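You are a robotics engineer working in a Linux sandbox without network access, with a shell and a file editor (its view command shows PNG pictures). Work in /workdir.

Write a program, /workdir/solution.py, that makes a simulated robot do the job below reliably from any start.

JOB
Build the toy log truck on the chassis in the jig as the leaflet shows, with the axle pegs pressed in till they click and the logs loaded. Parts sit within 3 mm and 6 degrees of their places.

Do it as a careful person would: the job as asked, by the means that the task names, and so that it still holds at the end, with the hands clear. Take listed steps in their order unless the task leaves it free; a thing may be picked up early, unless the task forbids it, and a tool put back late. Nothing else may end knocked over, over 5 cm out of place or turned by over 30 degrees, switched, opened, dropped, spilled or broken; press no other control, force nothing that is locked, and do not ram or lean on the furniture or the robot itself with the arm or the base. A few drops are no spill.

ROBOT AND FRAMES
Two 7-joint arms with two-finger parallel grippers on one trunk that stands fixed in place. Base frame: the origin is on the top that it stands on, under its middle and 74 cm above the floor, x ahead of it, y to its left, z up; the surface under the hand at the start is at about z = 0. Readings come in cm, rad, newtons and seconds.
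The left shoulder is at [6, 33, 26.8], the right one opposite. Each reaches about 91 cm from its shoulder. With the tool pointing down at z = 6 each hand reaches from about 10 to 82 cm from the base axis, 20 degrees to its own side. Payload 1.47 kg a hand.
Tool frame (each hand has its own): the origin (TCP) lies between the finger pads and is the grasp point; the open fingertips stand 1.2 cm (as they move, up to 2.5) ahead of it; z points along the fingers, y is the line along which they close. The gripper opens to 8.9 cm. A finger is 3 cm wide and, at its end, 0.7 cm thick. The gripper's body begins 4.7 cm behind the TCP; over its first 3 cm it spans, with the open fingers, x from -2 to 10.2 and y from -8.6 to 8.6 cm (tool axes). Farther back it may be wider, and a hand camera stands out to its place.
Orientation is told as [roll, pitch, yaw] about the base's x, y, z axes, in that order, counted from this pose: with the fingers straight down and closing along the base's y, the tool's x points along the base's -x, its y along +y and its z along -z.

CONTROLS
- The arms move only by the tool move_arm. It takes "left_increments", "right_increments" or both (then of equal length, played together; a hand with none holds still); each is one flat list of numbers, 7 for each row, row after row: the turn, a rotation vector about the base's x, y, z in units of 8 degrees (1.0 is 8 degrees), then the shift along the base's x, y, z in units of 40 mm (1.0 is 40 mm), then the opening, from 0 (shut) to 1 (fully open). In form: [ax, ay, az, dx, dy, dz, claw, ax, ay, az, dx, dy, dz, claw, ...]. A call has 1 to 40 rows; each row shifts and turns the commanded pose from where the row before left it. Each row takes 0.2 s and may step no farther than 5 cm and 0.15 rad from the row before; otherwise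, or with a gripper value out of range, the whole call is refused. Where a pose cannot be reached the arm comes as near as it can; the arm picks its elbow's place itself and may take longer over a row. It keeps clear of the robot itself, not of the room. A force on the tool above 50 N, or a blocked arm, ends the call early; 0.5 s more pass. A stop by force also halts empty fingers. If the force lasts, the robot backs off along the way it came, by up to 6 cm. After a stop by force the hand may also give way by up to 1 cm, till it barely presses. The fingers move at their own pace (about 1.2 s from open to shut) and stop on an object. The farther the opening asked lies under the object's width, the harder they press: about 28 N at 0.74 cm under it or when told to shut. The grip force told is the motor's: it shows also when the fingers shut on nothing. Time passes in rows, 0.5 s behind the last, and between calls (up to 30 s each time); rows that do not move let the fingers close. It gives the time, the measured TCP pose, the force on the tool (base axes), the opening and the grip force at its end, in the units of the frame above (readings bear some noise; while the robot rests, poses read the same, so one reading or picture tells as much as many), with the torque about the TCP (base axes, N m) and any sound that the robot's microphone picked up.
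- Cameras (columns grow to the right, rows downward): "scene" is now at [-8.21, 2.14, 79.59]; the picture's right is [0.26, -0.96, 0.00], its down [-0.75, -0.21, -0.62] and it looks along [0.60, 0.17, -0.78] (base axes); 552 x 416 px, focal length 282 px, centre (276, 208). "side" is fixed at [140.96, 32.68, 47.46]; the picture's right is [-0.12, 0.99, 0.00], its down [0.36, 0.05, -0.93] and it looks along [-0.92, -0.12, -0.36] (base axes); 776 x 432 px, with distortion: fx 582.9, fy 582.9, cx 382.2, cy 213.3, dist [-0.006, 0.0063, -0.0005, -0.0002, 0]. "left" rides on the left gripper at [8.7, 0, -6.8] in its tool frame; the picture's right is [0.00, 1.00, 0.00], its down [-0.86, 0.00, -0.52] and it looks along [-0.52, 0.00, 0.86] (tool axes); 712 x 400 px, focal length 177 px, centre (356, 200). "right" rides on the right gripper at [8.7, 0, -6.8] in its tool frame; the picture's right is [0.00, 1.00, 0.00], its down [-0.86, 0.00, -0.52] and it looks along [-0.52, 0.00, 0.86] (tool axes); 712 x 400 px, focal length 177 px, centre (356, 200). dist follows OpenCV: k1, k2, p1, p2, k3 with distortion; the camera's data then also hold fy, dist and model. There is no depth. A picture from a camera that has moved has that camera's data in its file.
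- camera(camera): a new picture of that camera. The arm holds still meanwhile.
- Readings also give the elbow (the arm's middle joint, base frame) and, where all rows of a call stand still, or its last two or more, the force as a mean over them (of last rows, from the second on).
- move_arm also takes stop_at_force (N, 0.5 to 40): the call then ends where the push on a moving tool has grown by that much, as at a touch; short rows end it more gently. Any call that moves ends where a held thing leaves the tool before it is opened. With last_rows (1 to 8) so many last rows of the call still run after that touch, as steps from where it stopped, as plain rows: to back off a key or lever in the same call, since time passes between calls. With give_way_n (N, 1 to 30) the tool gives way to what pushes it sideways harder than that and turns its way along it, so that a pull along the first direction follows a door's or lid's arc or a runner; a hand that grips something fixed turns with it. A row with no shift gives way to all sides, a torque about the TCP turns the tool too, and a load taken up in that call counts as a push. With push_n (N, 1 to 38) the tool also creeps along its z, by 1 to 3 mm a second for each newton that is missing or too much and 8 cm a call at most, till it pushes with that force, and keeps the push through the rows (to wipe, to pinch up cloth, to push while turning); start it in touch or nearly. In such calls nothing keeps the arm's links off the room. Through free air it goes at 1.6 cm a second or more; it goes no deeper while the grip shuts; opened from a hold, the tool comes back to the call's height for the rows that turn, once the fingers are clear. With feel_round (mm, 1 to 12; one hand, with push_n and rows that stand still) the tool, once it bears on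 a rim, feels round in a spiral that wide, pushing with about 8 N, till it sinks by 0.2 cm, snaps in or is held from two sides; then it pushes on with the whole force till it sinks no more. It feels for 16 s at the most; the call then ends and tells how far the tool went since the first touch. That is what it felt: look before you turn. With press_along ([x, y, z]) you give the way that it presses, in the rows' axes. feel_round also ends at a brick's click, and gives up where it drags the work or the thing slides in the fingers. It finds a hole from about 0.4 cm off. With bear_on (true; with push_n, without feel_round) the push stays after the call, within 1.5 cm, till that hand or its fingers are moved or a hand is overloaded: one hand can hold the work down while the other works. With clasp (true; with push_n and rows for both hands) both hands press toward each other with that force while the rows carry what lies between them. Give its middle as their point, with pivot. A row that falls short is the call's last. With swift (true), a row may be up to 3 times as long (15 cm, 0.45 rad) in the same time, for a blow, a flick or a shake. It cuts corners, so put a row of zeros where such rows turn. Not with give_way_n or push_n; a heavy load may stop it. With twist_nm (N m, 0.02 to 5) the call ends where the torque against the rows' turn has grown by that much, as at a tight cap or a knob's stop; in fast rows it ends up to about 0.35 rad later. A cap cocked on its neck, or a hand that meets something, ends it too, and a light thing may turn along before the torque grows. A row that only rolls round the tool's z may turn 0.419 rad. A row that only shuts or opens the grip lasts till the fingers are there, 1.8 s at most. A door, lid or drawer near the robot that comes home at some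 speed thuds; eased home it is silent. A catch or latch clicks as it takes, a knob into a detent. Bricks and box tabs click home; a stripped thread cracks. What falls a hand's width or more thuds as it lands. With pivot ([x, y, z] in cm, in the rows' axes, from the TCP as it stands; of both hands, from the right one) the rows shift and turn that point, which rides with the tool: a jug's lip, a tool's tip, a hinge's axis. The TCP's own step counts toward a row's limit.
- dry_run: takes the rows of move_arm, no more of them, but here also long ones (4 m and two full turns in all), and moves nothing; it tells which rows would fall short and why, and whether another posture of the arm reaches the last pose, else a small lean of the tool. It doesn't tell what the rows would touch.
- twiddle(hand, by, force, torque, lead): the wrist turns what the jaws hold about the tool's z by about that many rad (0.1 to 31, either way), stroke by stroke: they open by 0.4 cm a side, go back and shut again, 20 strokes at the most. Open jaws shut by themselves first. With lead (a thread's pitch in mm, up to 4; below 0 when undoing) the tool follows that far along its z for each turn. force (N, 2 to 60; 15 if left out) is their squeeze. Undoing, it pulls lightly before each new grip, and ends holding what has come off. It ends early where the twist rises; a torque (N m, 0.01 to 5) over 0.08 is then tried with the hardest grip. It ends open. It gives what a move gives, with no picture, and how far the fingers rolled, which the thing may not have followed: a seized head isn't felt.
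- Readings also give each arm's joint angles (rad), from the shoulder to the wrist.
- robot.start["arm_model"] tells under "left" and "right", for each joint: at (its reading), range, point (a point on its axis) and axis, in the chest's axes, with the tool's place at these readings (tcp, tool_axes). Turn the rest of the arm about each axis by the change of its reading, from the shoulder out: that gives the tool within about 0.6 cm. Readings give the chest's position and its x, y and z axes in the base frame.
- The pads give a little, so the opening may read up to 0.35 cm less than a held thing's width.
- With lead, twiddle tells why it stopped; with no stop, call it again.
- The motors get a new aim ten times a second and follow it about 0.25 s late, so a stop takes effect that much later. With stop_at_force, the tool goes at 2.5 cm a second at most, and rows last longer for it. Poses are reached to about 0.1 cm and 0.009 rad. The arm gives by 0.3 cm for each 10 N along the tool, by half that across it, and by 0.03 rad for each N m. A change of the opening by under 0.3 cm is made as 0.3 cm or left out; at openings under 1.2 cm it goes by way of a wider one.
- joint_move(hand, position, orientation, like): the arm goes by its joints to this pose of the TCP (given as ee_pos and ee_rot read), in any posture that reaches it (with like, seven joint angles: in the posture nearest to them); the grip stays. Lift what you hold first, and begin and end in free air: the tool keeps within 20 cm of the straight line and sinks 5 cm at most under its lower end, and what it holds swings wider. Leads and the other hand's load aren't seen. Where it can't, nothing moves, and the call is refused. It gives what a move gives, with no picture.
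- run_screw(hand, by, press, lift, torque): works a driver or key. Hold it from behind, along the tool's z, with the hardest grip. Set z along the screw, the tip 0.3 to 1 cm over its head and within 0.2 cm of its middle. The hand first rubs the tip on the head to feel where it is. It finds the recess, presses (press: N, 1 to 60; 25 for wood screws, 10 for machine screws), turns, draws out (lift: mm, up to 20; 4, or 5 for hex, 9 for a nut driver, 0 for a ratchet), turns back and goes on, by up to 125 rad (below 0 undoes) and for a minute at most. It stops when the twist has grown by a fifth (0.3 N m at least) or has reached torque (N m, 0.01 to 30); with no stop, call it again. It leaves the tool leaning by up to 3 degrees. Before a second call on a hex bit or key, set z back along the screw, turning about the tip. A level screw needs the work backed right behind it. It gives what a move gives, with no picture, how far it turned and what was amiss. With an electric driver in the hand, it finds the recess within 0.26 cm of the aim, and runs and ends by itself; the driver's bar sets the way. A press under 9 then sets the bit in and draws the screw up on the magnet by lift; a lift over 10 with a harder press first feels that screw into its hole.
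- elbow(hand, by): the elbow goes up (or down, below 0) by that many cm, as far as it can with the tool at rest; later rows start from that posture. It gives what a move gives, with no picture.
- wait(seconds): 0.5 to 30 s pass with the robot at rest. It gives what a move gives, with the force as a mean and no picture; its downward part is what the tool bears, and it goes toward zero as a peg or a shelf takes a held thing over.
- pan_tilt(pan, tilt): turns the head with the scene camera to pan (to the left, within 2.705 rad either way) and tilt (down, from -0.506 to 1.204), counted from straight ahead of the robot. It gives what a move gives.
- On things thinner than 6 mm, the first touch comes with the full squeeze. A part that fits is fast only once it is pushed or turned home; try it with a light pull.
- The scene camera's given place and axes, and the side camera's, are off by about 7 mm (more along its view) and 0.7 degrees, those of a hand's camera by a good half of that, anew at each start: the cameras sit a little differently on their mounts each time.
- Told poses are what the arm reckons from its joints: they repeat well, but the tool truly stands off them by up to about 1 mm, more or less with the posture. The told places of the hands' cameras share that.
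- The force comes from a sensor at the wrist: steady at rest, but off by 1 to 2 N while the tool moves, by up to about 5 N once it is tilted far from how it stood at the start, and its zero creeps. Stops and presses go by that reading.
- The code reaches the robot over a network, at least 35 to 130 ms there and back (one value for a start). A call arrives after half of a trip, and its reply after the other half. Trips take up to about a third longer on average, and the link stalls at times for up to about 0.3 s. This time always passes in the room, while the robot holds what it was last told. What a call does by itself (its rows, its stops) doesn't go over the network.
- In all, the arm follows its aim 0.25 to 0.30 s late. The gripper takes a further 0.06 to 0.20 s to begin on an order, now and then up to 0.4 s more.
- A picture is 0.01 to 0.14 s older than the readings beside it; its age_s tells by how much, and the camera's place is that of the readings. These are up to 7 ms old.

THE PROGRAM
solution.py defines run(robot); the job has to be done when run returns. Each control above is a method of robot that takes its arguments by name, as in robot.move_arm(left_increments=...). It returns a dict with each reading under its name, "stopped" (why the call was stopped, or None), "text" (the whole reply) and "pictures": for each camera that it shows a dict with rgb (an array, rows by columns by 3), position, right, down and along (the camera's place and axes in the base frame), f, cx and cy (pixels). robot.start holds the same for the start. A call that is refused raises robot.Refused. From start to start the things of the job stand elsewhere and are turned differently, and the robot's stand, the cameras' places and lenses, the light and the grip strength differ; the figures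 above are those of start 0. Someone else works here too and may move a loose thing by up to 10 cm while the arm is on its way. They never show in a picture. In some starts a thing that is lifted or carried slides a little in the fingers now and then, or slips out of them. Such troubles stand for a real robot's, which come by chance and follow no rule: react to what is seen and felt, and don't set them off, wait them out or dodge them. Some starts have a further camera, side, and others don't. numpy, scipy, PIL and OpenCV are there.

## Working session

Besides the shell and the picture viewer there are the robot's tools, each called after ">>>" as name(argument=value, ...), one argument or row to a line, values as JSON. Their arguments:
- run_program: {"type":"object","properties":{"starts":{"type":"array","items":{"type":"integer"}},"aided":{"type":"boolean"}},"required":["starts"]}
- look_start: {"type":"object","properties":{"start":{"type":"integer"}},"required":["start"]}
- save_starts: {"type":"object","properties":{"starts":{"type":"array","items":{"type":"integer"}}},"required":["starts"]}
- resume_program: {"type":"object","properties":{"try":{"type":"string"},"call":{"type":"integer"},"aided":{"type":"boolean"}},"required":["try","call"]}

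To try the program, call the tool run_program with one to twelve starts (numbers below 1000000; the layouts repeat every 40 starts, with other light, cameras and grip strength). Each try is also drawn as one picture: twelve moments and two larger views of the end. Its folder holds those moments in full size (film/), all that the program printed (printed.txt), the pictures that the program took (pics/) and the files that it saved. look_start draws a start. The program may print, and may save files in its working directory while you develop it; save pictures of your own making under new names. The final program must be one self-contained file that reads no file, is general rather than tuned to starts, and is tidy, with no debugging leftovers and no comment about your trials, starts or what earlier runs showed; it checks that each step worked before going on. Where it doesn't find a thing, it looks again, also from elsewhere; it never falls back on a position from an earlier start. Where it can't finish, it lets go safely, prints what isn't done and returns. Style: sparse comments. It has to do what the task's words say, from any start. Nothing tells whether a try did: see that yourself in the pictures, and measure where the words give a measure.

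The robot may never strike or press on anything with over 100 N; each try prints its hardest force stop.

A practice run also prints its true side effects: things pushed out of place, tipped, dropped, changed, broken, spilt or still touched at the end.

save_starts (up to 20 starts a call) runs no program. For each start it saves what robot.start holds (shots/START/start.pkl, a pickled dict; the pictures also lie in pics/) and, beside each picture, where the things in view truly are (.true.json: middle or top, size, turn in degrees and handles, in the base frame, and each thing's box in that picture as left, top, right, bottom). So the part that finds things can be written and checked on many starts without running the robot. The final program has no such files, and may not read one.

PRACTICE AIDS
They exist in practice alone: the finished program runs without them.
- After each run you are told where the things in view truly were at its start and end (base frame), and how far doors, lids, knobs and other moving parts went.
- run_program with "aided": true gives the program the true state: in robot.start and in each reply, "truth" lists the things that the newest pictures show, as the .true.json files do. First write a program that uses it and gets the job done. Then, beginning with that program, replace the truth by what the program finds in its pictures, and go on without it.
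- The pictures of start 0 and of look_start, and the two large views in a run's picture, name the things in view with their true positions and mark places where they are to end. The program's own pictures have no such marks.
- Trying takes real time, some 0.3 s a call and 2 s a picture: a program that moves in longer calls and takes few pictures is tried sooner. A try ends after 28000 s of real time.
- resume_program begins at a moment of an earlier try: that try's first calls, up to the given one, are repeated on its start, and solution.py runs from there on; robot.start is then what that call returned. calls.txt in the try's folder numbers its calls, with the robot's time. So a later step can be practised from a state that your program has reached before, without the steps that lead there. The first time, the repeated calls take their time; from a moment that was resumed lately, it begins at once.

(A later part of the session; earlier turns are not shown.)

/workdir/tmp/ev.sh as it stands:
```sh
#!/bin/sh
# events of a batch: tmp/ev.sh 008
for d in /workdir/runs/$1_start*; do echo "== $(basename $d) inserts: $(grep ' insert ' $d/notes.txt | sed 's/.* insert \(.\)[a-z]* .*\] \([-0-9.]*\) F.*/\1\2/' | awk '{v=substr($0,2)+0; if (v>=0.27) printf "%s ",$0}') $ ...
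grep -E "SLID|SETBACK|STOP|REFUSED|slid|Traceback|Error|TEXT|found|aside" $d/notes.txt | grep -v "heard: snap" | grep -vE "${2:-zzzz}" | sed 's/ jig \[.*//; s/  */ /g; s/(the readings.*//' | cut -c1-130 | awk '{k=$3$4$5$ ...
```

>>> run_program(
  starts=[43,61,80,82,84,91,94,100,103,116],
  aided=true,
)

```text
start 43: the program ran to its end; ended at 529 s after 403 calls; force stops 0; side effects: none; picture: runs/009_start43/film.png
truly, at the start (base frame, cm): log truck cab middle [84.2, 15.4, 4.3], turned -51.0 degrees; walnut truck wheel middle [66.8, 15.9, 3.9], turned 45.0 degrees; walnut truck wheel middle [41.3, 41.3, 3.9], turned 45.0 degrees; walnut truck wheel middle [61.1, 10.2, 3.9], turned 45.0 degrees; walnut truck wheel middle [35.7, 35.7, 3.9], turned 45.0 degrees; red stake middle [72.1, 10.6, 4.3], turned 135.0 degrees; red stake middle [68.2, 6.7, 4.3], turned 135.0 degrees; red stake middle [76.0, 6.7, 4.3], turned 135.0 degrees; red stake middle [72.1, 2.8, 4.3], turned 135.0 degrees; oak toy log middle [31.2, 41.7, 2.5], turned 135.0 degrees; oak toy log middle [27.3, 45.6, 2.5], turned 135.0 degrees; oak toy log middle [39.3, 54.0, 2.5], turned 135.0 degrees; headed axle peg middle [74.9, 24.1, 3.2], turned -136.0 degrees; headed axle peg middle [49.6, 49.4, 3.2], turned -135.0 degrees; headed axle peg middle [71.3, 20.6, 3.2], turned -136.0 degrees; headed axle peg middle [46.1, 45.9, 3.2], turned -135.0 degrees
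truly, at the end (base frame, cm): log truck cab middle [58.4, 32.9, 8.1], turned 135.0 degrees; walnut truck wheel middle [62.0, 30.1, 3.9], turned -131.0 degrees; walnut truck wheel middle [55.5, 36.5, 3.9], turned -135.0 degrees; walnut truck wheel middle [52.9, 21.0, 3.9], turned 45.0 degrees; walnut truck wheel middle [46.5, 27.5, 3.9], turned 45.0 degrees; red stake middle [51.1, 30.1, 6.8], turned 165.0 degrees; red stake middle [45.5, 24.4, 6.8], turned 150.0 degrees; red stake middle [55.5, 25.8, 6.8], turned 149.0 degrees; red stake middle [49.8, 20.1, 6.8], turned 166.0 degrees; oak toy log middle [51.3, 24.2, 6.3], turned 135.0 degrees; oak toy log middle [49.5, 26.0, 6.3], turned 135.0 degrees; oak toy log middle [50.4, 25.1, 8.1], turned 135.0 degrees; headed axle peg middle [61.6, 30.4, 3.9], turned -135.0 degrees; headed axle peg middle [55.8, 36.2, 3.9], turned -135.0 degrees; headed axle peg middle [52.6, 21.3, 3.9], turned -135.0 degrees; headed axle peg middle [46.8, 27.1, 3.9], turned -135.0 degrees
The truck is built.

start 61: the program did not end by itself; ended at 826 s after 556 calls; force stops 0; side effects: truck log on the floor; picture: runs/009_start61/film.png
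truly, at the start (base frame, cm): log truck cab middle [90.2, 12.3, 3.9], turned 21.0 degrees; walnut truck wheel middle [66.8, 15.9, 3.9], turned 45.0 degrees; walnut truck wheel middle [41.3, 41.3, 3.9], turned 45.0 degrees; walnut truck wheel middle [61.1, 10.2, 3.9], turned 45.0 degrees; walnut truck wheel middle [35.7, 35.7, 3.9], turned 45.0 degrees; red stake middle [72.1, 10.6, 4.3], turned 135.0 degrees; red stake middle [68.2, 6.7, 4.3], turned 135.0 degrees; red stake middle [76.0, 6.7, 4.3], turned 135.0 degrees; red stake middle [72.1, 2.8, 4.3], turned 135.0 degrees; oak toy log middle [31.2, 41.7, 2.5], turned 135.0 degrees; oak toy log middle [27.3, 45.6, 2.5], turned 135.0 degrees; oak toy log middle [39.3, 54.0, 2.5], turned 135.0 degrees; headed axle peg middle [74.9, 24.1, 3.2], turned -136.0 degrees; headed axle peg middle [49.6, 49.4, 3.2], turned -135.0 degrees; headed axle peg middle [71.3, 20.6, 3.2], turned -136.0 degrees; headed axle peg middle [46.1, 45.9, 3.2], turned -135.0 degrees
truly, at the end (base frame, cm): log truck cab middle [58.4, 32.9, 8.1], turned 136.0 degrees; walnut truck wheel middle [62.0, 30.0, 3.9], turned -135.0 degrees; walnut truck wheel middle [55.5, 36.5, 3.9], turned -137.0 degrees; walnut truck wheel middle [52.9, 21.0, 3.9], turned 45.0 degrees; walnut truck wheel middle [46.5, 27.4, 3.9], turned 45.0 degrees; red stake middle [51.3, 30.0, 6.8], turned 163.0 degrees; red stake middle [45.6, 24.3, 6.8], turned 150.0 degrees; red stake middle [55.5, 25.7, 6.8], turned 150.0 degrees; red stake middle [49.9, 20.1, 6.8], turned 165.0 degrees; oak toy log middle [51.3, 24.1, 6.3], turned 135.0 degrees; oak toy log middle [7.8, 108.9, -72.9], turned -38.0 degrees; oak toy log middle [39.3, 54.0, 2.5], turned 135.0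 degrees; headed axle peg middle [61.7, 30.3, 3.9], turned -135.0 degrees; headed axle peg middle [55.8, 36.1, 3.9], turned -135.0 degrees; headed axle peg middle [52.6, 21.3, 3.9], turned -135.0 degrees; headed axle peg middle [46.8, 27.1, 3.9], turned -135.0 degrees
Setback: the log slipped out of the fingers

start 80: the program ran to its end; ended at 611 s after 417 calls; force stops 0; side effects: none; picture: runs/009_start80/film.png
truly, at the start (base frame, cm): log truck cab middle [81.1, 19.3, 3.6], turned 34.0 degrees; walnut truck wheel middle [66.8, 8.8, 3.9], turned 45.0 degrees; walnut truck wheel middle [41.3, 34.2, 3.9], turned 45.0 degrees; walnut truck wheel middle [61.1, 3.1, 3.9], turned 45.0 degrees; walnut truck wheel middle [35.7, 28.6, 3.9], turned 45.0 degrees; red stake middle [72.1, 3.5, 4.3], turned 135.0 degrees; red stake middle [68.2, -0.4, 4.3], turned 135.0 degrees; red stake middle [76.0, -0.4, 4.3], turned 135.0 degrees; red stake middle [72.1, -4.3, 4.3], turned 135.0 degrees; oak toy log middle [31.2, 34.6, 2.5], turned 135.0 degrees; oak toy log middle [27.3, 38.5, 2.5], turned 135.0 degrees; oak toy log middle [39.3, 47.0, 2.5], turned 135.0 degrees; headed axle peg middle [74.9, 17.0, 3.2], turned -136.0 degrees; headed axle peg middle [49.6, 42.3, 3.2], turned -135.0 degrees; headed axle peg middle [71.3, 13.5, 3.2], turned -136.0 degrees; headed axle peg middle [46.1, 38.8, 3.2], turned -135.0 degrees
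truly, at the end (base frame, cm): log truck cab middle [58.4, 25.9, 8.1], turned 135.0 degrees; walnut truck wheel middle [62.0, 23.0, 3.9], turned -135.0 degrees; walnut truck wheel middle [55.5, 29.5, 3.9], turned -135.0 degrees; walnut truck wheel middle [52.9, 13.9, 3.9], turned 45.0 degrees; walnut truck wheel middle [46.5, 20.4, 3.9], turned 45.0 degrees; red stake middle [51.2, 23.0, 6.8], turned 165.0 degrees; red stake middle [45.5, 17.4, 6.8], turned 165.0 degrees; red stake middle [55.5, 18.7, 6.8], turned -165.0 degrees; red stake middle [49.9, 13.0, 6.8], turned 150.0 degrees; oak toy log middle [51.5, 17.0, 6.3], turned 135.0 degrees; oak toy log middle [49.7, 19.1, 6.3], turned 135.0 degrees; oak toy log middle [50.7, 18.1, 8.0], turned 135.0 degrees; headed axle peg middle [61.7, 23.3, 3.9], turned -135.0 degrees; headed axle peg middle [55.8, 29.1, 3.9], turned -135.0 degrees; headed axle peg middle [52.6, 14.2, 3.9], turned -135.0 degrees; headed axle peg middle [46.7, 20.1, 3.9], turned -135.0 degrees
The truck is built.

start 82: the program ran to its end; ended at 736 s after 586 calls; force stops 0; side effects: none; picture: runs/009_start82/film.png
truly, at the start (base frame, cm): log truck cab middle [85.3, 15.5, 3.7], turned 128.0 degrees; walnut truck wheel middle [66.8, 8.8, 3.9], turned 45.0 degrees; walnut truck wheel middle [41.3, 34.2, 3.9], turned 45.0 degrees; walnut truck wheel middle [61.1, 3.1, 3.9], turned 45.0 degrees; walnut truck wheel middle [35.7, 28.6, 3.9], turned 45.0 degrees; red stake middle [72.1, 3.5, 4.3], turned 135.0 degrees; red stake middle [68.2, -0.4, 4.3], turned 135.0 degrees; red stake middle [76.0, -0.4, 4.3], turned 135.0 degrees; red stake middle [72.1, -4.3, 4.3], turned 135.0 degrees; oak toy log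 middle [31.2, 34.6, 2.5], turned 135.0 degrees; oak toy log middle [27.3, 38.5, 2.5], turned 135.0 degrees; oak toy log middle [39.3, 47.0, 2.5], turned 135.0 degrees; headed axle peg middle [74.9, 17.0, 3.2], turned -136.0 degrees; headed axle peg middle [49.6, 42.3, 3.2], turned -135.0 degrees; headed axle peg middle [71.3, 13.5, 3.2], turned -136.0 degrees; headed axle peg middle [46.1, 38.8, 3.2], turned -135.0 degrees
truly, at the end (base frame, cm): log truck cab middle [58.4, 25.9, 8.1], turned 136.0 degrees; walnut truck wheel middle [62.0, 23.0, 3.9], turned -135.0 degrees; walnut truck wheel middle [55.5, 29.4, 3.9], turned -135.0 degrees; walnut truck wheel middle [52.9, 14.0, 3.9], turned 45.0 degrees; walnut truck wheel middle [46.5, 20.4, 3.9], turned 47.0 degrees; red stake middle [51.2, 22.9, 6.8], turned 165.0 degrees; red stake middle [45.6, 17.3, 6.8], turned 165.0 degrees; red stake middle [55.5, 18.6, 6.8], turned -165.0 degrees; red stake middle [49.9, 13.0, 6.8], turned 150.0 degrees; oak toy log middle [51.5, 17.1, 6.3], turned 135.0 degrees; oak toy log middle [49.7, 19.0, 6.3], turned 135.0 degrees; oak toy log middle [50.6, 18.1, 8.1], turned 135.0 degrees; headed axle peg middle [61.7, 23.3, 3.9], turned -135.0 degrees; headed axle peg middle [55.8, 29.1, 3.9], turned -134.0 degrees; headed axle peg middle [52.7, 14.2, 3.9], turned -135.0 degrees; headed axle peg middle [46.8, 20.0, 3.9], turned -135.0 degrees
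The truck is built.

start 84: the program ran to its end; ended at 581 s after 429 calls; force stops 0; side effects: none; picture: runs/009_start84/film.png
truly, at the start (base frame, cm): log truck cab middle [59.1, -4.8, 4.3], turned -139.0 degrees; walnut truck wheel middle [66.8, 8.8, 3.9], turned 45.0 degrees; walnut truck wheel middle [41.3, 34.2, 3.9], turned 45.0 degrees; walnut truck wheel middle [61.1, 3.1, 3.9], turned 45.0 degrees; walnut truck wheel middle [35.7, 28.6, 3.9], turned 45.0 degrees; red stake middle [72.1, 3.5, 4.3], turned 135.0 degrees; red stake middle [68.2, -0.4, 4.3], turned 135.0 degrees; red stake middle [76.0, -0.4, 4.3], turned 135.0 degrees; red stake middle [72.1, -4.3, 4.3], turned 135.0 degrees; oak toy log middle [31.2, 34.6, 2.5], turned 135.0 degrees; oak toy log middle [27.3, 38.5, 2.5], turned 135.0 degrees; oak toy log middle [39.3, 47.0, 2.5], turned 135.0 degrees; headed axle peg middle [74.9, 17.0, 3.2], turned -136.0 degrees; headed axle peg middle [49.6, 42.3, 3.2], turned -135.0 degrees; headed axle peg middle [71.3, 13.5, 3.2], turned -136.0 degrees; headed axle peg middle [46.1, 38.8, 3.2], turned -135.0 degrees
truly, at the end (base frame, cm): log truck cab middle [58.4, 25.9, 8.1], turned 135.0 degrees; walnut truck wheel middle [62.0, 23.0, 3.9], turned -132.0 degrees; walnut truck wheel middle [55.5, 29.4, 3.9], turned -135.0 degrees; walnut truck wheel middle [52.9, 13.9, 3.9], turned 45.0 degrees; walnut truck wheel middle [46.5, 20.4, 3.9], turned 45.0 degrees; red stake middle [51.3, 23.0, 6.8], turned 165.0 degrees; red stake middle [45.5, 17.5, 6.8], turned 165.0 degrees; red stake middle [55.6, 18.7, 6.8], turned -165.0 degrees; red stake middle [49.9, 13.1, 6.8], turned 150.0 degrees; oak toy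 log middle [51.5, 17.1, 6.3], turned 135.0 degrees; oak toy log middle [49.6, 19.0, 6.3], turned 134.0 degrees; oak toy log middle [50.6, 18.1, 8.0], turned 135.0 degrees; headed axle peg middle [61.7, 23.4, 3.9], turned -135.0 degrees; headed axle peg middle [55.9, 29.2, 3.9], turned -135.0 degrees; headed axle peg middle [52.6, 14.3, 3.9], turned -135.0 degrees; headed axle peg middle [46.8, 20.1, 3.9], turned -135.0 degrees
The truck is built.

start 91: the program ran to its end; ended at 557 s after 425 calls; force stops 0; side effects: none; picture: runs/009_start91/film.png
truly, at the start (base frame, cm): log truck cab middle [56.6, 11.7, 4.3], turned 145.0 degrees; walnut truck wheel middle [66.8, 8.8, 3.9], turned 45.0 degrees; walnut truck wheel middle [41.3, 34.2, 3.9], turned 45.0 degrees; walnut truck wheel middle [61.1, 3.1, 3.9], turned 45.0 degrees; walnut truck wheel middle [35.7, 28.6, 3.9], turned 45.0 degrees; red stake middle [72.1, 3.5, 4.3], turned 135.0 degrees; red stake middle [68.2, -0.4, 4.3], turned 135.0 degrees; red stake middle [76.0, -0.4, 4.3], turned 135.0 degrees; red stake middle [72.1, -4.2, 4.3], turned 135.0 degrees; oak toy log middle [31.2, 34.6, 2.5], turned 135.0 degrees; oak toy log middle [27.3, 38.5, 2.5], turned 135.0 degrees; oak toy log middle [39.3, 47.0, 2.5], turned 135.0 degrees; headed axle peg middle [74.9, 17.1, 3.2], turned -136.0 degrees; headed axle peg middle [49.6, 42.3, 3.2], turned -135.0 degrees; headed axle peg middle [71.3, 13.5, 3.2], turned -136.0 degrees; headed axle peg middle [46.1, 38.8, 3.2], turned -135.0 degrees
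truly, at the end (base frame, cm): log truck cab middle [58.4, 25.8, 8.1], turned 135.0 degrees; walnut truck wheel middle [62.0, 23.0, 3.9], turned -135.0 degrees; walnut truck wheel middle [55.5, 29.5, 3.9], turned -135.0 degrees; walnut truck wheel middle [52.9, 14.0, 3.9], turned 45.0 degrees; walnut truck wheel middle [46.4, 20.5, 3.9], turned 45.0 degrees; red stake middle [51.2, 23.0, 6.8], turned 165.0 degrees; red stake middle [45.4, 17.4, 6.8], turned 165.0 degrees; red stake middle [55.4, 18.7, 6.8], turned -165.0 degrees; red stake middle [49.9, 13.0, 6.8], turned 150.0 degrees; oak toy log middle [51.3, 17.1, 6.3], turned 135.0 degrees; oak toy log middle [49.6, 19.0, 6.3], turned 135.0 degrees; oak toy log middle [50.5, 18.1, 8.1], turned 135.0 degrees; headed axle peg middle [61.6, 23.3, 3.9], turned -135.0 degrees; headed axle peg middle [55.8, 29.1, 3.9], turned -135.0 degrees; headed axle peg middle [52.6, 14.3, 3.9], turned -135.0 degrees; headed axle peg middle [46.7, 20.1, 3.9], turned -136.0 degrees
The truck is built.

start 94: the program ran to its end; ended at 775 s after 512 calls; force stops 0; side effects: none; picture: runs/009_start94/film.png
truly, at the start (base frame, cm): log truck cab middle [51.9, -3.9, 4.3], turned 156.0 degrees; walnut truck wheel middle [59.7, -5.4, 3.9], turned 45.0 degrees; walnut truck wheel middle [34.3, 20.1, 3.9], turned 45.0 degrees; walnut truck wheel middle [54.0, -11.0, 3.9], turned 45.0 degrees; walnut truck wheel middle [28.6, 14.4, 3.9], turned 45.0 degrees; red stake middle [65.1, -10.6, 4.3], turned 135.0 degrees; red stake middle [61.2, -14.5, 4.3], turned 135.0 degrees; red stake middle [68.9, -14.5, 4.3], turned 135.0 degrees; red stake middle [65.0, -18.4, 4.3], turned 135.0 degrees; oak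 toy log middle [24.1, 20.5, 2.5], turned 135.0 degrees; oak toy log middle [20.2, 24.3, 2.5], turned 135.0 degrees; oak toy log middle [32.2, 32.8, 2.5], turned 135.0 degrees; headed axle peg middle [67.8, 2.9, 3.2], turned -136.0 degrees; headed axle peg middle [42.5, 28.2, 3.2], turned -135.0 degrees; headed axle peg middle [64.2, -0.6, 3.2], turned -136.0 degrees; headed axle peg middle [39.0, 24.6, 3.2], turned -135.0 degrees
truly, at the end (base frame, cm): log truck cab middle [44.1, -12.0, 4.3], turned -45.0 degrees; walnut truck wheel middle [55.0, 8.8, 3.9], turned -143.0 degrees; walnut truck wheel middle [48.4, 15.4, 3.9], turned -135.0 degrees; walnut truck wheel middle [47.1, -1.4, 3.8], turned 106.0 degrees; walnut truck wheel middle [39.3, 6.3, 3.9], turned 40.0 degrees; red stake middle [65.0, -10.6, 4.3], turned 135.0 degrees; red stake middle [61.2, -14.5, 4.3], turned 135.0 degrees; red stake middle [68.9, -14.5, 4.3], turned 135.0 degrees; red stake middle [65.0, -18.4, 4.3], turned 135.0 degrees; oak toy log middle [24.1, 20.5, 2.5], turned 135.0 degrees; oak toy log middle [20.2, 24.4, 2.5], turned 135.0 degrees; oak toy log middle [32.2, 32.8, 2.5], turned 135.0 degrees; headed axle peg middle [67.8, 2.9, 3.2], turned -133.0 degrees; headed axle peg middle [42.5, 28.2, 3.2], turned -134.0 degrees; headed axle peg middle [47.4, -1.8, 3.3], turned -67.0 degrees; headed axle peg middle [39.0, 24.7, 3.2], turned -134.0 degrees
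Setback: the peg did not click
Setback: there is no way to take the peg
Setback: there is no way to take the peg
Setback: there is no way to take the peg
Setback: there is no way to take the peg
Setback: there is no way to take the peg
Setback: there is no way to take the peg
Not in place: 1 x wheel, 4 x peg, 4 x stake, 3 x log, 1 x cab

start 100: the program ran to its end; ended at 656 s after 463 calls; force stops 0; side effects: none; picture: runs/009_start100/film.png
truly, at the start (base frame, cm): log truck cab middle [82.9, 18.4, 3.5], turned -147.0 degrees; walnut truck wheel middle [59.7, 15.9, 3.9], turned 45.0 degrees; walnut truck wheel middle [34.3, 41.3, 3.9], turned 45.0 degrees; walnut truck wheel middle [54.1, 10.2, 3.9], turned 45.0 degrees; walnut truck wheel middle [28.6, 35.7, 3.9], turned 45.0 degrees; red stake middle [65.1, 10.6, 4.3], turned 135.0 degrees; red stake middle [61.2, 6.7, 4.3], turned 135.0 degrees; red stake middle [68.9, 6.7, 4.3], turned 135.0 degrees; red stake middle [65.1, 2.8, 4.3], turned 135.0 degrees; oak toy log middle [24.1, 41.7, 2.5], turned 135.0 degrees; oak toy log middle [20.2, 45.6, 2.5], turned 135.0 degrees; oak toy log middle [32.2, 54.0, 2.5], turned 135.0 degrees; headed axle peg middle [67.8, 24.1, 3.2], turned -136.0 degrees; headed axle peg middle [42.5, 49.4, 3.2], turned -135.0 degrees; headed axle peg middle [64.2, 20.6, 3.2], turned -136.0 degrees; headed axle peg middle [39.0, 45.9, 3.2], turned -135.0 degrees
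truly, at the end (base frame, cm): log truck cab middle [51.3, 32.9, 8.1], turned 135.0 degrees; walnut truck wheel middle [54.9, 30.1, 3.9], turned -135.0 degrees; walnut truck wheel middle [48.5, 36.5, 3.9], turned -135.0 degrees; walnut truck wheel middle [45.9, 21.0, 3.9], turned 45.0 degrees; walnut truck wheel middle [39.4, 27.5, 3.9], turned 45.0 degrees; red stake middle [44.1, 30.0, 6.8], turned 151.0 degrees; red stake middle [38.5, 24.4, 6.8], turned 150.0 degrees; red stake middle [48.4, 25.7, 6.8], turned -180.0 degrees; red stake middle [42.8, 20.1, 6.8], turned 150.0 degrees; oak toy log middle [42.6, 26.0, 6.3], turned 135.0 degrees; oak toy log middle [43.5, 25.1, 8.1], turned 135.0 degrees; oak toy log middle [44.3, 24.2, 6.3], turned 135.0 degrees; headed axle peg middle [54.6, 30.4, 3.9], turned -135.0 degrees; headed axle peg middle [48.7, 36.2, 3.9], turned -135.0 degrees; headed axle peg middle [45.5, 21.3, 3.9], turned -135.0 degrees; headed axle peg middle [39.7, 27.2, 3.9], turned -135.0 degrees
Setback: the log does not sit in its place
The truck is built.

start 103: the program ran to its end; ended at 591 s after 425 calls; force stops 0; side effects: none; picture: runs/009_start103/film.png
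truly, at the start (base frame, cm): log truck cab middle [88.2, 9.5, 3.7], turned -35.0 degrees; walnut truck wheel middle [66.8, 15.9, 3.9], turned 45.0 degrees; walnut truck wheel middle [41.3, 41.3, 3.9], turned 45.0 degrees; walnut truck wheel middle [61.1, 10.2, 3.9], turned 45.0 degrees; walnut truck wheel middle [35.7, 35.7, 3.9], turned 45.0 degrees; red stake middle [72.1, 10.6, 4.3], turned 135.0 degrees; red stake middle [68.2, 6.7, 4.3], turned 135.0 degrees; red stake middle [76.0, 6.7, 4.3], turned 135.0 degrees; red stake middle [72.1, 2.8, 4.3], turned 135.0 degrees; oak toy log middle [31.2, 41.7, 2.5], turned 135.0 degrees; oak toy log middle [27.3, 45.6, 2.5], turned 135.0 degrees; oak toy log middle [39.3, 54.0, 2.5], turned 135.0 degrees; headed axle peg middle [74.9, 24.1, 3.2], turned -135.0 degrees; headed axle peg middle [49.6, 49.4, 3.2], turned -135.0 degrees; headed axle peg middle [71.3, 20.6, 3.2], turned -135.0 degrees; headed axle peg middle [46.1, 45.9, 3.2], turned -135.0 degrees
truly, at the end (base frame, cm): log truck cab middle [58.4, 32.9, 8.1], turned 136.0 degrees; walnut truck wheel middle [62.0, 30.0, 3.9], turned -135.0 degrees; walnut truck wheel middle [55.5, 36.5, 3.9], turned -135.0 degrees; walnut truck wheel middle [52.9, 21.0, 3.9], turned 45.0 degrees; walnut truck wheel middle [46.5, 27.4, 3.9], turned 45.0 degrees; red stake middle [51.2, 30.0, 6.8], turned 166.0 degrees; red stake middle [45.6, 24.4, 6.8], turned 150.0 degrees; red stake middle [55.5, 25.7, 6.8], turned 150.0 degrees; red stake middle [49.9, 20.0, 6.8], turned 165.0 degrees; oak toy log middle [51.4, 24.1, 6.3], turned 135.0 degrees; oak toy log middle [49.7, 26.0, 6.3], turned 136.0 degrees; oak toy log middle [50.5, 25.0, 8.1], turned 135.0 degrees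; headed axle peg middle [61.6, 30.4, 3.9], turned -135.0 degrees; headed axle peg middle [55.8, 36.2, 3.9], turned -135.0 degrees; headed axle peg middle [52.6, 21.3, 3.9], turned -135.0 degrees; headed axle peg middle [46.8, 27.1, 3.9], turned -135.0 degrees
The truck is built.

start 116: the program ran to its end; ended at 637 s after 483 calls; force stops 0; side effects: none; picture: runs/009_start116/film.png
truly, at the start (base frame, cm): log truck cab middle [63.7, 3.0, 4.3], turned 62.0 degrees; walnut truck wheel middle [59.7, -12.4, 3.9], turned 45.0 degrees; walnut truck wheel middle [34.2, 13.0, 3.9], turned 45.0 degrees; walnut truck wheel middle [54.0, -18.1, 3.9], turned 45.0 degrees; walnut truck wheel middle [28.6, 7.4, 3.9], turned 45.0 degrees; red stake middle [65.1, -17.7, 4.3], turned 135.0 degrees; red stake middle [61.2, -21.6, 4.3], turned 135.0 degrees; red stake middle [68.9, -21.6, 4.3], turned 135.0 degrees; red stake middle [65.1, -25.5, 4.3], turned 135.0 degrees; oak toy log middle [24.1, 13.4, 2.5], turned 135.0 degrees; oak toy log middle [20.2, 17.3, 2.5], turned 135.0 degrees; oak toy log middle [32.2, 25.8, 2.5], turned 135.0 degrees; headed axle peg middle [67.8, -4.1, 3.2], turned -136.0 degrees; headed axle peg middle [42.5, 21.1, 3.2], turned -135.0 degrees; headed axle peg middle [64.2, -7.7, 3.2], turned -136.0 degrees; headed axle peg middle [39.0, 17.6, 3.2], turned -135.0 degrees
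truly, at the end (base frame, cm): log truck cab middle [51.4, 4.7, 8.1], turned 135.0 degrees; walnut truck wheel middle [54.9, 1.8, 3.9], turned 45.0 degrees; walnut truck wheel middle [48.5, 8.3, 3.9], turned -135.0 degrees; walnut truck wheel middle [45.9, -7.3, 3.9], turned 45.0 degrees; walnut truck wheel middle [39.4, -0.8, 3.9], turned 45.0 degrees; red stake middle [44.1, 1.8, 6.8], turned -165.0 degrees; red stake middle [38.5, -3.8, 6.8], turned 75.0 degrees; red stake middle [48.5, -2.5, 6.8], turned -180.0 degrees; red stake middle [42.9, -8.1, 6.8], turned 90.0 degrees; oak toy log middle [44.3, -4.2, 6.3], turned -44.0 degrees; oak toy log middle [42.6, -2.4, 6.3], turned -45.0 degrees; oak toy log middle [43.5, -3.2, 8.1], turned 135.0 degrees; headed axle peg middle [54.6, 2.1, 3.9], turned -135.0 degrees; headed axle peg middle [48.8, 8.0, 3.9], turned -135.0 degrees; headed axle peg middle [45.6, -7.0, 3.9], turned -135.0 degrees; headed axle peg middle [39.7, -1.1, 3.9], turned -135.0 degrees
The truck is built.
```

```bash
cd /workdir; tmp/ev.sh 009 zzzz 12; ls runs/009_start61; tail -5 runs/009_start61/calls.txt | cut -c1-200; cat runs/009_start61/printed.txt | tail -5
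```

```text
== 009_start100 inserts: w0.39 c1.00 c1.08 c0.93 c1.06 c0.93 c1.05  [463 656s] real 1152.1
[25 59s] found <0.02 0.02 -0.12 t17 y-192> cab [ 17.4 -32.38 0.72] [13.8 11.2 78. ] 0.76
[391 519s] SETBACK the log does not sit in its place 0.00
[422 580s] found <0.02 0.06 -0.13 t90 y90> log [-5.15 -1.17 6.3 ] [-1. 89.9 -0.8] 0.82
== 009_start103 inserts: p1.87 p1.85  [425 591s] real 1093.1
[25 64s] found <0.02 0.02 -0.23 t25 y-80> cab [ 10.38 -36.41 1.09] [ -3.2 36.3 -166.4] 0.90
[274 386s] aside cab [0.12 0.88 0.03] [-0.2 -0. -0.1] 0.90 F [-0.4 0.4 -0.1] w 8.83
[399 543s] slid - [-0.09 -0.03 0.04] [-0. -0. 0.2] 0.55
== 009_start116 inserts: s1.14 s1.10 s1.08 s1.03 s1.00 s1.03 s0.97 s1.00 s1.01  [483 637s] real 1205.6
[26 52s] found <-0.02 0.06 -0.22 t0 y17> cab [13.67 -9.92 1.45] [ -0.3 0.1 -72.4] 0.82
[28 64s] slid - [-0.06 0.04 -0.06] [ 0. -0.1 0. ] 0.74
[45 91s] aside cab [-0.2 -0.24 0.05] [-0.1 0.1 0.4] 0.88 F [-0.4 -0.3 -0.2] w 8.88
[438 559s] slid - [ 0.14 -0.05 -0.02] [-0. -0. 0.] 0.78
== 009_start43 inserts: w0.80 c1.11  [403 529s] real 1031.7
[25 55s] found <0.05 -0.01 -0.22 t0 y-96> cab [ 11.9 -30.59 1.43] [ 0.1 -0. 174.3] 0.91
[93 136s] SLID <0.08 0.09 -0.09 t82 y29> wheel [ 0.15 -0.18 -0.58] [6.9 0. 1.6] 0.84
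== 009_start61 inserts: c1.21 c1.19  
[24 67s] found <-0.06 -0.04 -0.19 t13 y-24> cab [ 14.01 -36.39 1.12] [ 8.5 13.2 -114.5] 0.77
[252 364s] slid - [-0.09 -0.18 -0. ] [ 0. -0. 0.1] 0.56
[267 393s] aside cab [-0.37 0.86 0.05] [-0.2 -0.1 11.6] 0.75 F [ 0.3 -0.3 -0.1] w 8.87
[275 404s] SLID <0.03 0.03 -0.18 t1 y90> cab [ 0.1 0.04 -0.84] [-0. 0.2 0.2] 0.83
[407 561s] STOP stopped in row 5 (left hand): the held thing left the tool; the commanded pose is now the measured one
[407 561s] SETBACK the log slipped out of the fingers 0.00
[408 562s] TEXT move_arm heard: thud
[440 620s] found <0.04 0.11 -0.25 t90 y90> log [ 7.67 28.45 2.59] [-3.8 89.9 -3.7] 0.61
[447 644s] found <-6.40 -19.30 -13.14 t90 y90> log [14.11 47.87 15.48] [-56.7 132.6 44.2] 0.43
[454 655s] found 0.00
[462 669s] found <0.05 0.12 -0.23 t90 y90> log [-5.11 -1.14 6.36] [-113.4 -25.1 114.2] 0.30
[476 691s] found <-36.33 11.47 -0.01 t90 y90> log [ 31.27 -12.5 6.14] [-14. 22.2 126.3] 0.03
== 009_start80 inserts: c1.15 c1.28  [417 611s] real 1132.2
[24 63s] found <0.01 0.01 -0.19 t15 y-11> cab [ 16.79 -20.63 0.88] [ -12.9 10.5 -100.2] 0.67
[143 230s] aside cab [-0.01 -0.25 0.08] [-0.1 0.2 -0.1] 0.77 F [ 0.7 -0.4 0.7] w 8.84
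[396 570s] SLID <0.17 0.14 -0.22 t90 y90> log [-0.01 -0.06 0.06] [ 0.5 18.8 1.1] 0.45
[398 573s] SLID <0.15 0.06 0.00 t71 y91> log [ 0.01 0.04 -0.21] [ 0. -17.7 -0.8] 0.69
== 009_start82 inserts: w0.40 w0.53 w0.55 w0.53 w0.50 w0.49 w0.50 w0.42 w0.46 w0.47 w0.46 w0.55 w0.50 c1.12 c1.06 c1.07 c1.06 c0.96 c1.07 c1.12 c1.06 c1.08 c1.07 c1.07 c1.05 s1.19  [586 736s] real 1397.5
[25 62s] found <0.04 0.09 -0.15 t12 y83> cab [ 17.2 -26.3 0.87] [-0.7 11.6 -6.7] 0.81
[90 147s] slid - [ 0.03 0.34 -0.07] [ 0. 0. -0.] 0.57
[197 250s] slid - [ 0.04 -0.35 -0.04] [ 0. -0. -0.] 0.87
== 009_start84 inserts: w0.39  [429 581s] real 1028.9
[25 54s] found <-0.07 -0.03 -0.18 t0 y-184> cab [-15.11 -22.18 1.44] [ 0.2 0.2 86.5] 0.84
[97 159s] aside cab [0.03 0.04 0.04] [ 0. 0.1 -0. ] 0.81 F [-0.1 0.2 -0.4] w 8.88
[405 535s] slid - [ 0.17 -0.01 0.01] [-0. -0. -0.] 0.56
== 009_start91 inserts: w0.33 w0.45 w0.31  [425 556s] real 1018.3
[25 53s] found <0.05 -0.02 -0.16 t0 y100> cab [-5.18 -8.72 1.47] [-0.1 0. 9.8] 0.87
[94 150s] aside cab [ 0.04 -0.15 0.05] [-0. -0.2 -0.3] 0.75 F [0.2 0.1 0.2] w 8.89
[287 365s] slid - [-0.1 -0.03 -0.03] [ 0. -0.1 0. ] 0.62
== 009_start94 inserts: w0.36 w0.43 w0.40 w0.42 w0.36 w0.49 w0.44 w0.42 w0.49 w0.50 w0.42 w0.47 w0.45 w0.46 w0.44 w0.43 p0.43  [512 776s] real 1317.7
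[25 53s] found <0.03 0.03 -0.25 t0 y111> cab [ -4.59 -11.44 1.45] [-0. 0. 21.4] 0.90
[118 172s] aside cab [ 0.14 -0.18 0.04] [-0.1 0. -0.3] 0.86 F [-0.3 0.6 0.8] w 8.88
[159 213s] slid - [ 0.04 0.29 -0.01] [ 0. 0. -0.3] 0.64
[243 292s] slid - [-0.04 -0.31 0.03] [-0. -0. 0.3] 0.83
[255 306s] slid - [-0.09 0.85 -0.08] [0. 0. 0.3] 0.64
[276 330s] SETBACK the peg did not click 0.00
[280 336s] slid - [ 0.04 -0.76 -0.01] [-0. 0. -0.2] 0.79
[288 349s] slid - [ 0.07 0.43 -0.02] [-0. 0. -0.] 0.64
[290 353s] slid - [ 0.01 -0.43 -0.02] [-0.1 0. -0.1] 0.62
[295 362s] slid - [-0.03 0.36 -0.03] [-0. 0. 0.1] 0.61
[307 381s] found <0.00 -0.05 -0.22 t44 y61> wheel [-6.19 -6.64 3.83] [-39.9 32.8 75.8] 0.68
[323 408s] found <-0.04 -0.02 -0.18 t131 y-112> peg [-6.22 -8. 2.5 ] [114.1 75.4 -33.6] 0.82
calls.txt
film
film.png
notes.txt
pics
printed.txt
solution.py
552 820.9 s move_arm
553 820.9 s camera
554 823.9 s move_arm
555 825.7 s move_arm
556 825.7 s camera
Setback: the log slipped out of the fingers
```

```bash
cd /workdir && for d in runs/009_start*; do echo $d $(ls $d/pics | grep -c png) $(du -sm $d | cut -f1); done; tail -12 runs/009_start61/notes.txt | cut -c1-200; sed -n '400,412p;436,460p' runs/009_start61/calls.txt | tr '\n' ';'; ls -la --time-style=full-iso runs/009_start61 runs/009_start61/pics | tail -4; ls -la --time-style=full-iso runs/009_start82/ runs/009_start61/
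```

```text
runs/009_start100 83 78
runs/009_start103 71 63
runs/009_start116 78 67
runs/009_start43 68 63
runs/009_start61 118 52
runs/009_start80 72 68
runs/009_start82 91 89
runs/009_start84 70 63
runs/009_start91 72 67
runs/009_start94 134 121
[447 644s] found <-6.40 -19.30 -13.14 t90 y90> log [14.11 47.87 15.48] [-56.7 132.6  44.2] 0.43 jig [-0.    0.04 -0.01] 0.34
[454 655s] found 0.00
[462 669s] found <0.05 0.12 -0.23 t90 y90> log [-5.11 -1.14  6.36] [-113.4  -25.1  114.2] 0.30 jig [0.06 0.1  0.  ] 0.82
[476 691s] found <-36.33 11.47 -0.01 t90 y90> log [ 31.27 -12.5    6.14] [-14.   22.2 126.3] 0.03 jig [-0.06  0.08  0.03] 0.92
[492 718s] found <29.65 10.69 3.29 t90 y90> log [-34.72 -11.72   2.83] [61.8 10.1 64.5] 0.50 jig [ 0.04  0.12 -0.06] 0.81
[500 730s] found <30.14 12.01 -7.30 t90 y90> log [-35.21 -13.03  13.43] [-109.4   52.3   63.7] 0.38 jig [0.06 0.03 0.03] 0.77
[508 742s] found <27.28 10.85 1.29 t90 y90> log [-32.34 -11.86   4.84] [ 105.5 -104.9  -68.6] 0.19 jig [ 0.04  0.11 -0.08] 0.74
[524 772s] found 0.00
[533 784s] found 0.00
[542 798s] found 0.00
[544 804s] slid - [0.09 0.14 0.07] [ 0.   0.  -0.1] 0.69 jig [-0.06 -0.1   0.02] 0.69
[556 826s] found <0.03 0.00 -0.26 t90 y90> log [ 7.53 28.43  2.59] [-122.8   -9.3  122.9] 0.68 jig [ 0.   -0.    0.02] 0.68
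400 548.3 s camera;401 553.4 s move_arm;402 554.4 s move_arm;403 554.5 s camera;404 557.0 s move_arm;405 557.8 s move_arm;406 559.2 s move_arm;407 560.7 s move_arm;408 561.9 s move_arm;409 562.7 s move_arm;410 568.8 s move_arm;411 569.6 s move_arm;412 572.2 s joint_move;436 616.7 s move_arm;437 616.8 s camera;438 619.0 s move_arm;439 620.0 s move_arm;440 620.1 s camera;441 637.6 s move_arm;442 637.6 s camera;443 640.6 s move_arm;444 641.6 s move_arm;445 641.7 s camera;446 644.1 s move_arm;447 644.2 s camera;448 650.1 s move_arm;449 651.1 s move_arm;450 651.1 s camera;451 653.1 s move_arm;452 653.2 s camera;453 655.4 s move_arm;454 655.5 s camera;455 661.2 s move_arm;456 662.5 s move_arm;457 662.5 s camera;458 664.7 s move_arm;459 665.7 s move_arm;460 665.8 s camera;-rw-r--r-- 1 agent agent    198 1970-01-01 00:00:00.000000000 +0000 600_left.json
-rw-r--r-- 1 agent agent 396791 1970-01-01 00:00:00.000000000 +0000 600_left.png
-rw-r--r-- 1 agent agent    199 1970-01-01 00:00:00.000000000 +0000 603_left.json
-rw-r--r-- 1 agent agent 403849 1970-01-01 00:00:00.000000000 +0000 603_left.png
runs/009_start61/:
total 1904
drwxr-xr-x  4 agent agent    4096 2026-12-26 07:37:19.010803784 +0000 .
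drwxr-xr-x 29 agent agent    4096 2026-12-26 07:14:25.130753570 +0000 ..
-rw-r--r--  1 agent agent   11302 1970-01-01 00:00:00.000000000 +0000 calls.txt
drwxr-xr-x  2 agent agent    4096 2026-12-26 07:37:18.966803782 +0000 film
-rw-r--r--  1 agent agent 1792400 1970-01-01 00:00:00.000000000 +0000 film.png
-rw-r--r--  1 agent agent   25358 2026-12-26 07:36:32.770802094 +0000 notes.txt
drwxr-xr-x  2 agent agent   12288 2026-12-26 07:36:30.559598456 +0000 pics
-rw-r--r--  1 agent agent      44 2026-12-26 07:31:07.190790194 +0000 printed.txt
-rw-r--r--  1 agent agent   79227 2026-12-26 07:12:45.816035898 +0000 solution.py

runs/009_start82/:
total 45856
drwxr-xr-x  4 agent agent     4096 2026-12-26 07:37:35.918804402 +0000 .
drwxr-xr-x 29 agent agent     4096 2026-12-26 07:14:25.130753570 +0000 ..
-rw-r--r--  1 agent agent    11977 1970-01-01 00:00:00.000000000 +0000 calls.txt
drwxr-xr-x  2 agent agent     4096 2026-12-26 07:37:35.794804397 +0000 film
-rw-r--r--  1 agent agent  1845594 1970-01-01 00:00:00.000000000 +0000 film.png
-rw-r--r--  1 agent agent 44949860 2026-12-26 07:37:06.626803331 +0000 log.pkl
-rw-r--r--  1 agent agent    36599 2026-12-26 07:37:06.587386019 +0000 notes.txt
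drwxr-xr-x  2 agent agent     4096 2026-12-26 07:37:03.875748391 +0000 pics
-rw-r--r--  1 agent agent       20 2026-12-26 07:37:06.587386019 +0000 printed.txt
-rw-r--r--  1 agent agent    79227 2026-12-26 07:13:45.921706945 +0000 solution.py
```

View /workdir/runs/009_start61/film.png

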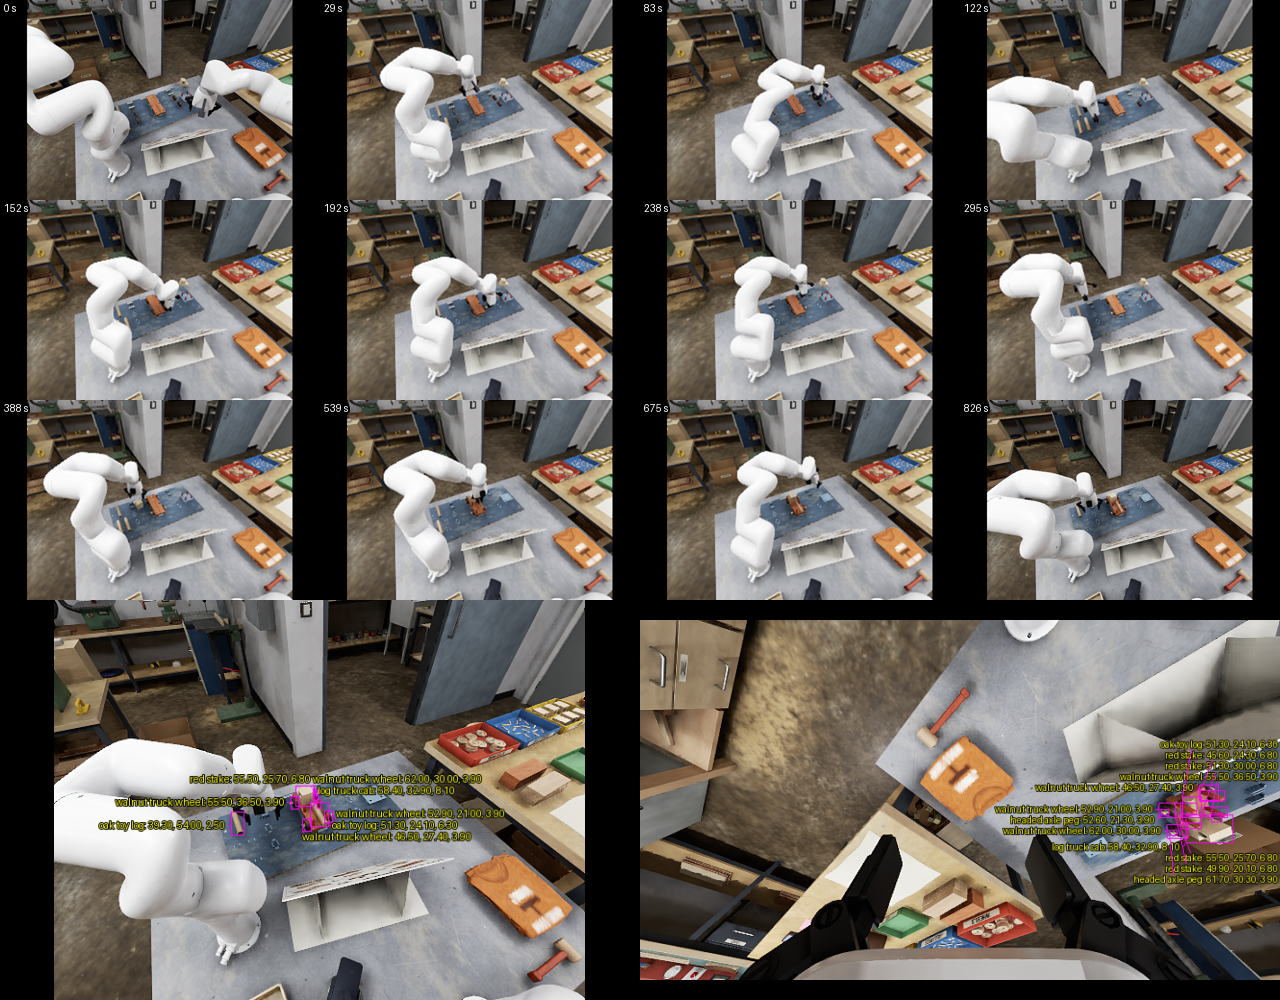

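```bash
cd /workdir && free -m; cat /sys/fs/cgroup/memory.max /sys/fs/cgroup/memory.events /sys/fs/cgroup/memory.peak 2>&1; dmesg 2>/dev/null | tail -3; ulimit -a | grep -E "cpu|memory"; ps aux --sort=-rss | head -4 | cut -c1-150; grep -nE "log" runs/009_start61/notes.txt | head -24 | cut -c1-175; tail -22 tmp/b2b.out | cut -c1-150
```

```text
               total        used        free      shared  buff/cache   available
Mem:            3984         323        3362          13         520        3661
Swap:              0           0           0
cat: /sys/fs/cgroup/memory.max: No such file or directory
cat: /sys/fs/cgroup/memory.events: No such file or directory
cat: /sys/fs/cgroup/memory.peak: No such file or directory
max locked memory           (kbytes, -l) 8192
max memory size             (kbytes, -m) unlimited
cpu time                   (seconds, -t) unlimited
virtual memory              (kbytes, -v) unlimited
USER       PID %CPU %MEM    VSZ   RSS TTY      STAT START   TIME COMMAND
root         1  0.4  0.3  65372 13648 ?        S<Ll 04:13   0:57 /process_api --firecracker-init --addr 0.0.0.0:2024 --max-ws-buffer-size 32768 --bloc
agent     4724  0.0  0.1   7112  4232 ?        R    07:38   0:00 ps aux --sort=-rss
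15:[17 33s] stock <0.16 -0.04 -0.19 t90 y90> log [-0.07  0.09  0.02] [ 0.  -0.  -0.1] 0.86 jig [0. 0. 0.] 0.90
16:[17 33s] stock <0.17 -0.01 -0.24 t90 y90> log [-0.07  0.07  0.06] [ 0.   0.3 -0.3] 0.76 jig [0. 0. 0.] 0.90
17:[17 33s] stock <0.11 -0.04 -0.21 t90 y90> log [-0.06  0.03  0.05] [-0.   0.4  0.2] 0.91 jig [0. 0. 0.] 0.90
226:[384 526s] TAKE log [-6.95 25.4   2.5 ] px 0.00 depth 0.45 head 0 lean 0 roll 0 st 0.30 bend 0.47 tw -26 cost 2.7 w 2.18 room 1.6
227:[387 531s] pick <0.17 0.13 -0.22 t90 y90> log [0.05 0.12 0.05] [-0.  -0.3 -0. ] 0.99 jig [0.03 0.04 0.03] 0.85
228:[393 540s] held <0.11 0.13 -0.13 t90 y90> log [ 0.05  0.03 -0.04] [-0.   0.9 -0.2] 0.71 jig [ 0.03  0.12 -0.01] 0.88
229:[395 544s] creep log [-0.04  0.08  0.07] [-0.2 -0.1  0. ] 0.00 F [ 0.2  0.1 -0.3] w 2.16
230:[396 545s] creep log [-0.08  0.01 -0.06] [-0.2 -0.1  0. ] 0.10 F [-0.1 -0.1 -0.2] w 2.16
231:[396 545s] insert log [-0.08  0.1  -0.06] [-0.2 -0.1  0. ] -0.06 F [-0.1 -0.1 -0.2] w 2.16
232:[400 548s] done <0.04 0.14 -0.22 t90 y90> log [-0.1   0.11  0.05] [0.  0.9 0.1] 0.56 jig [0.05 0.1  0.03] 0.90
233:[400 548s] TAKE log [-6.95 30.9   2.5 ] px 0.00 depth 0.45 head 0 lean 0 roll 0 st 0.27 bend 0.49 tw -15 cost 6.4 w 2.18 room 1.6
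234:[403 554s] pick <0.17 0.11 -0.16 t90 y90> log [ 0.07  0.15 -0.01] [-0.   0.7 -0.2] 0.97 jig [ 0.02 -0.   -0.  ] 0.66
236:[407 561s] SETBACK the log slipped out of the fingers 0.00
247:[425 597s] stock <0.07 0.12 -0.18 t90 y90> log [-0.13  0.13  0.01] [0.  1.1 0. ] 0.69 jig [ 0.    0.11 -0.01] 0.86
248:[425 597s] stock <0.18 0.10 -0.20 t90 y90> log [0.01 0.07 0.04] [0.  0.5 0.6] 0.90 jig [ 0.    0.11 -0.01] 0.86
250:[440 620s] found <0.04 0.11 -0.25 t90 y90> log [ 7.67 28.45  2.59] [-3.8 89.9 -3.7] 0.61 jig [ 0.05  0.1  -0.01] 0.68
251:[447 644s] found <-6.40 -19.30 -13.14 t90 y90> log [14.11 47.87 15.48] [-56.7 132.6  44.2] 0.43 jig [-0.    0.04 -0.01] 0.34
253:[462 669s] found <0.05 0.12 -0.23 t90 y90> log [-5.11 -1.14  6.36] [-113.4  -25.1  114.2] 0.30 jig [0.06 0.1  0.  ] 0.82
254:[476 691s] found <-36.33 11.47 -0.01 t90 y90> log [ 31.27 -12.5    6.14] [-14.   22.2 126.3] 0.03 jig [-0.06  0.08  0.03] 0.92
255:[492 718s] found <29.65 10.69 3.29 t90 y90> log [-34.72 -11.72   2.83] [61.8 10.1 64.5] 0.50 jig [ 0.04  0.12 -0.06] 0.81
256:[500 730s] found <30.14 12.01 -7.30 t90 y90> log [-35.21 -13.03  13.43] [-109.4   52.3   63.7] 0.38 jig [0.06 0.03 0.03] 0.77
257:[508 742s] found <27.28 10.85 1.29 t90 y90> log [-32.34 -11.86   4.84] [ 105.5 -104.9  -68.6] 0.19 jig [ 0.04  0.11 -0.08] 0.74
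262:[556 826s] found <0.03 0.00 -0.26 t90 y90> log [ 7.53 28.43  2.59] [-122.8   -9.3  122.9] 0.68 jig [ 0.   -0.    0.02] 0.68
log 15 15 [-2.5 24.2] gap 1.1 ok 82s cpu1
log 16 14 [-2.9 27.8] gap 3.0 ok 109s cpu3
cab 0 8 [ 1.9 12.8] gap 1.0 ok 117s cpu27 cab@15(c16 l30 s0.71) cab@15(c1 l0 s0.75)
cab 1 8 [-12.8 -13.2] gap 1.9 ok 94s cpu0 cab@15(c6 l45 s0.78)
cab 2 8 [4.6 9.3] gap 0.6 ok 93s cpu1 cab@15(c12 l45 s0.49)
cab 3 8 [-13.6   7.1] gap 0.5 FAIL 150s cpu226 SETBACK there is no way to put the cab in
cab 4 8 [ 5.  11.6] gap 1.2 ok 92s cpu1 cab@15(c11 l60 s0.88)
cab 5 8 [ 0.3 10.1] gap 2.1 ok 95s cpu1 cab@15(c8 l60 s0.70)
cab 6 8 [ 9.  12.2] gap 0.1 ok 115s cpu45 cab@15(c14 l45 s0.80) cab@15(c0 l0 s0.78)
cab 7 8 [11.1 -9.4] gap 1.0 ok 85s cpu0 cab@15(c11 l30 s0.65)
cab 8 8 [-3.2 -9.5] gap 0.4 ok 114s cpu21 cab@15(c14 l45 s0.70) cab@15(c1 l0 s0.56)
cab 9 8 [  7.9 -11.6] gap 0.7 ok 94s cpu0 cab@15(c12 l60 s0.96)
cab 10 8 [  5.3 -13.1] gap 0.2 ok 117s cpu22 cab@15(c32 l0 s0.88) cab@15(c9 l60 s0.94)
cab 11 8 [  3.  -10.1] gap 0.5 ok 80s cpu0 cab@15(c1 l0 s0.80)
cab 12 8 [ 1.8 -9.2] gap 0.5 ok 88s cpu0 cab@15(c2 l0 s0.79)
cab 13 8 [-6.4 11.8] gap 2.2 FAIL 148s cpu171 SETBACK there is no way to put the cab in
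cab 14 8 [ -0.7 -11. ] gap 2.9 ok 92s cpu1 cab@15(c8 l30 s0.74)
cab 15 8 [-3.  10.6] gap 0.6 ok 80s cpu0 cab@15(c1 l0 s0.51)
cab 16 8 [ 6.3 10.8] gap 1.5 ok 86s cpu1 cab@15(c9 l45 s0.72)
cab 17 8 [ 0.5 -9.3] gap 0.8 ok 87s cpu0 cab@15(c1 l15 s0.78)
cab 18 8 [-7.7 -9.9] gap 0.7 ok 84s cpu0 cab@15(c1 l0 s0.86)
cab 19 8 [ 2.4 -8.6] gap 0.4 ok 93s cpu0 cab@15(c6 l45 s0.91)
```

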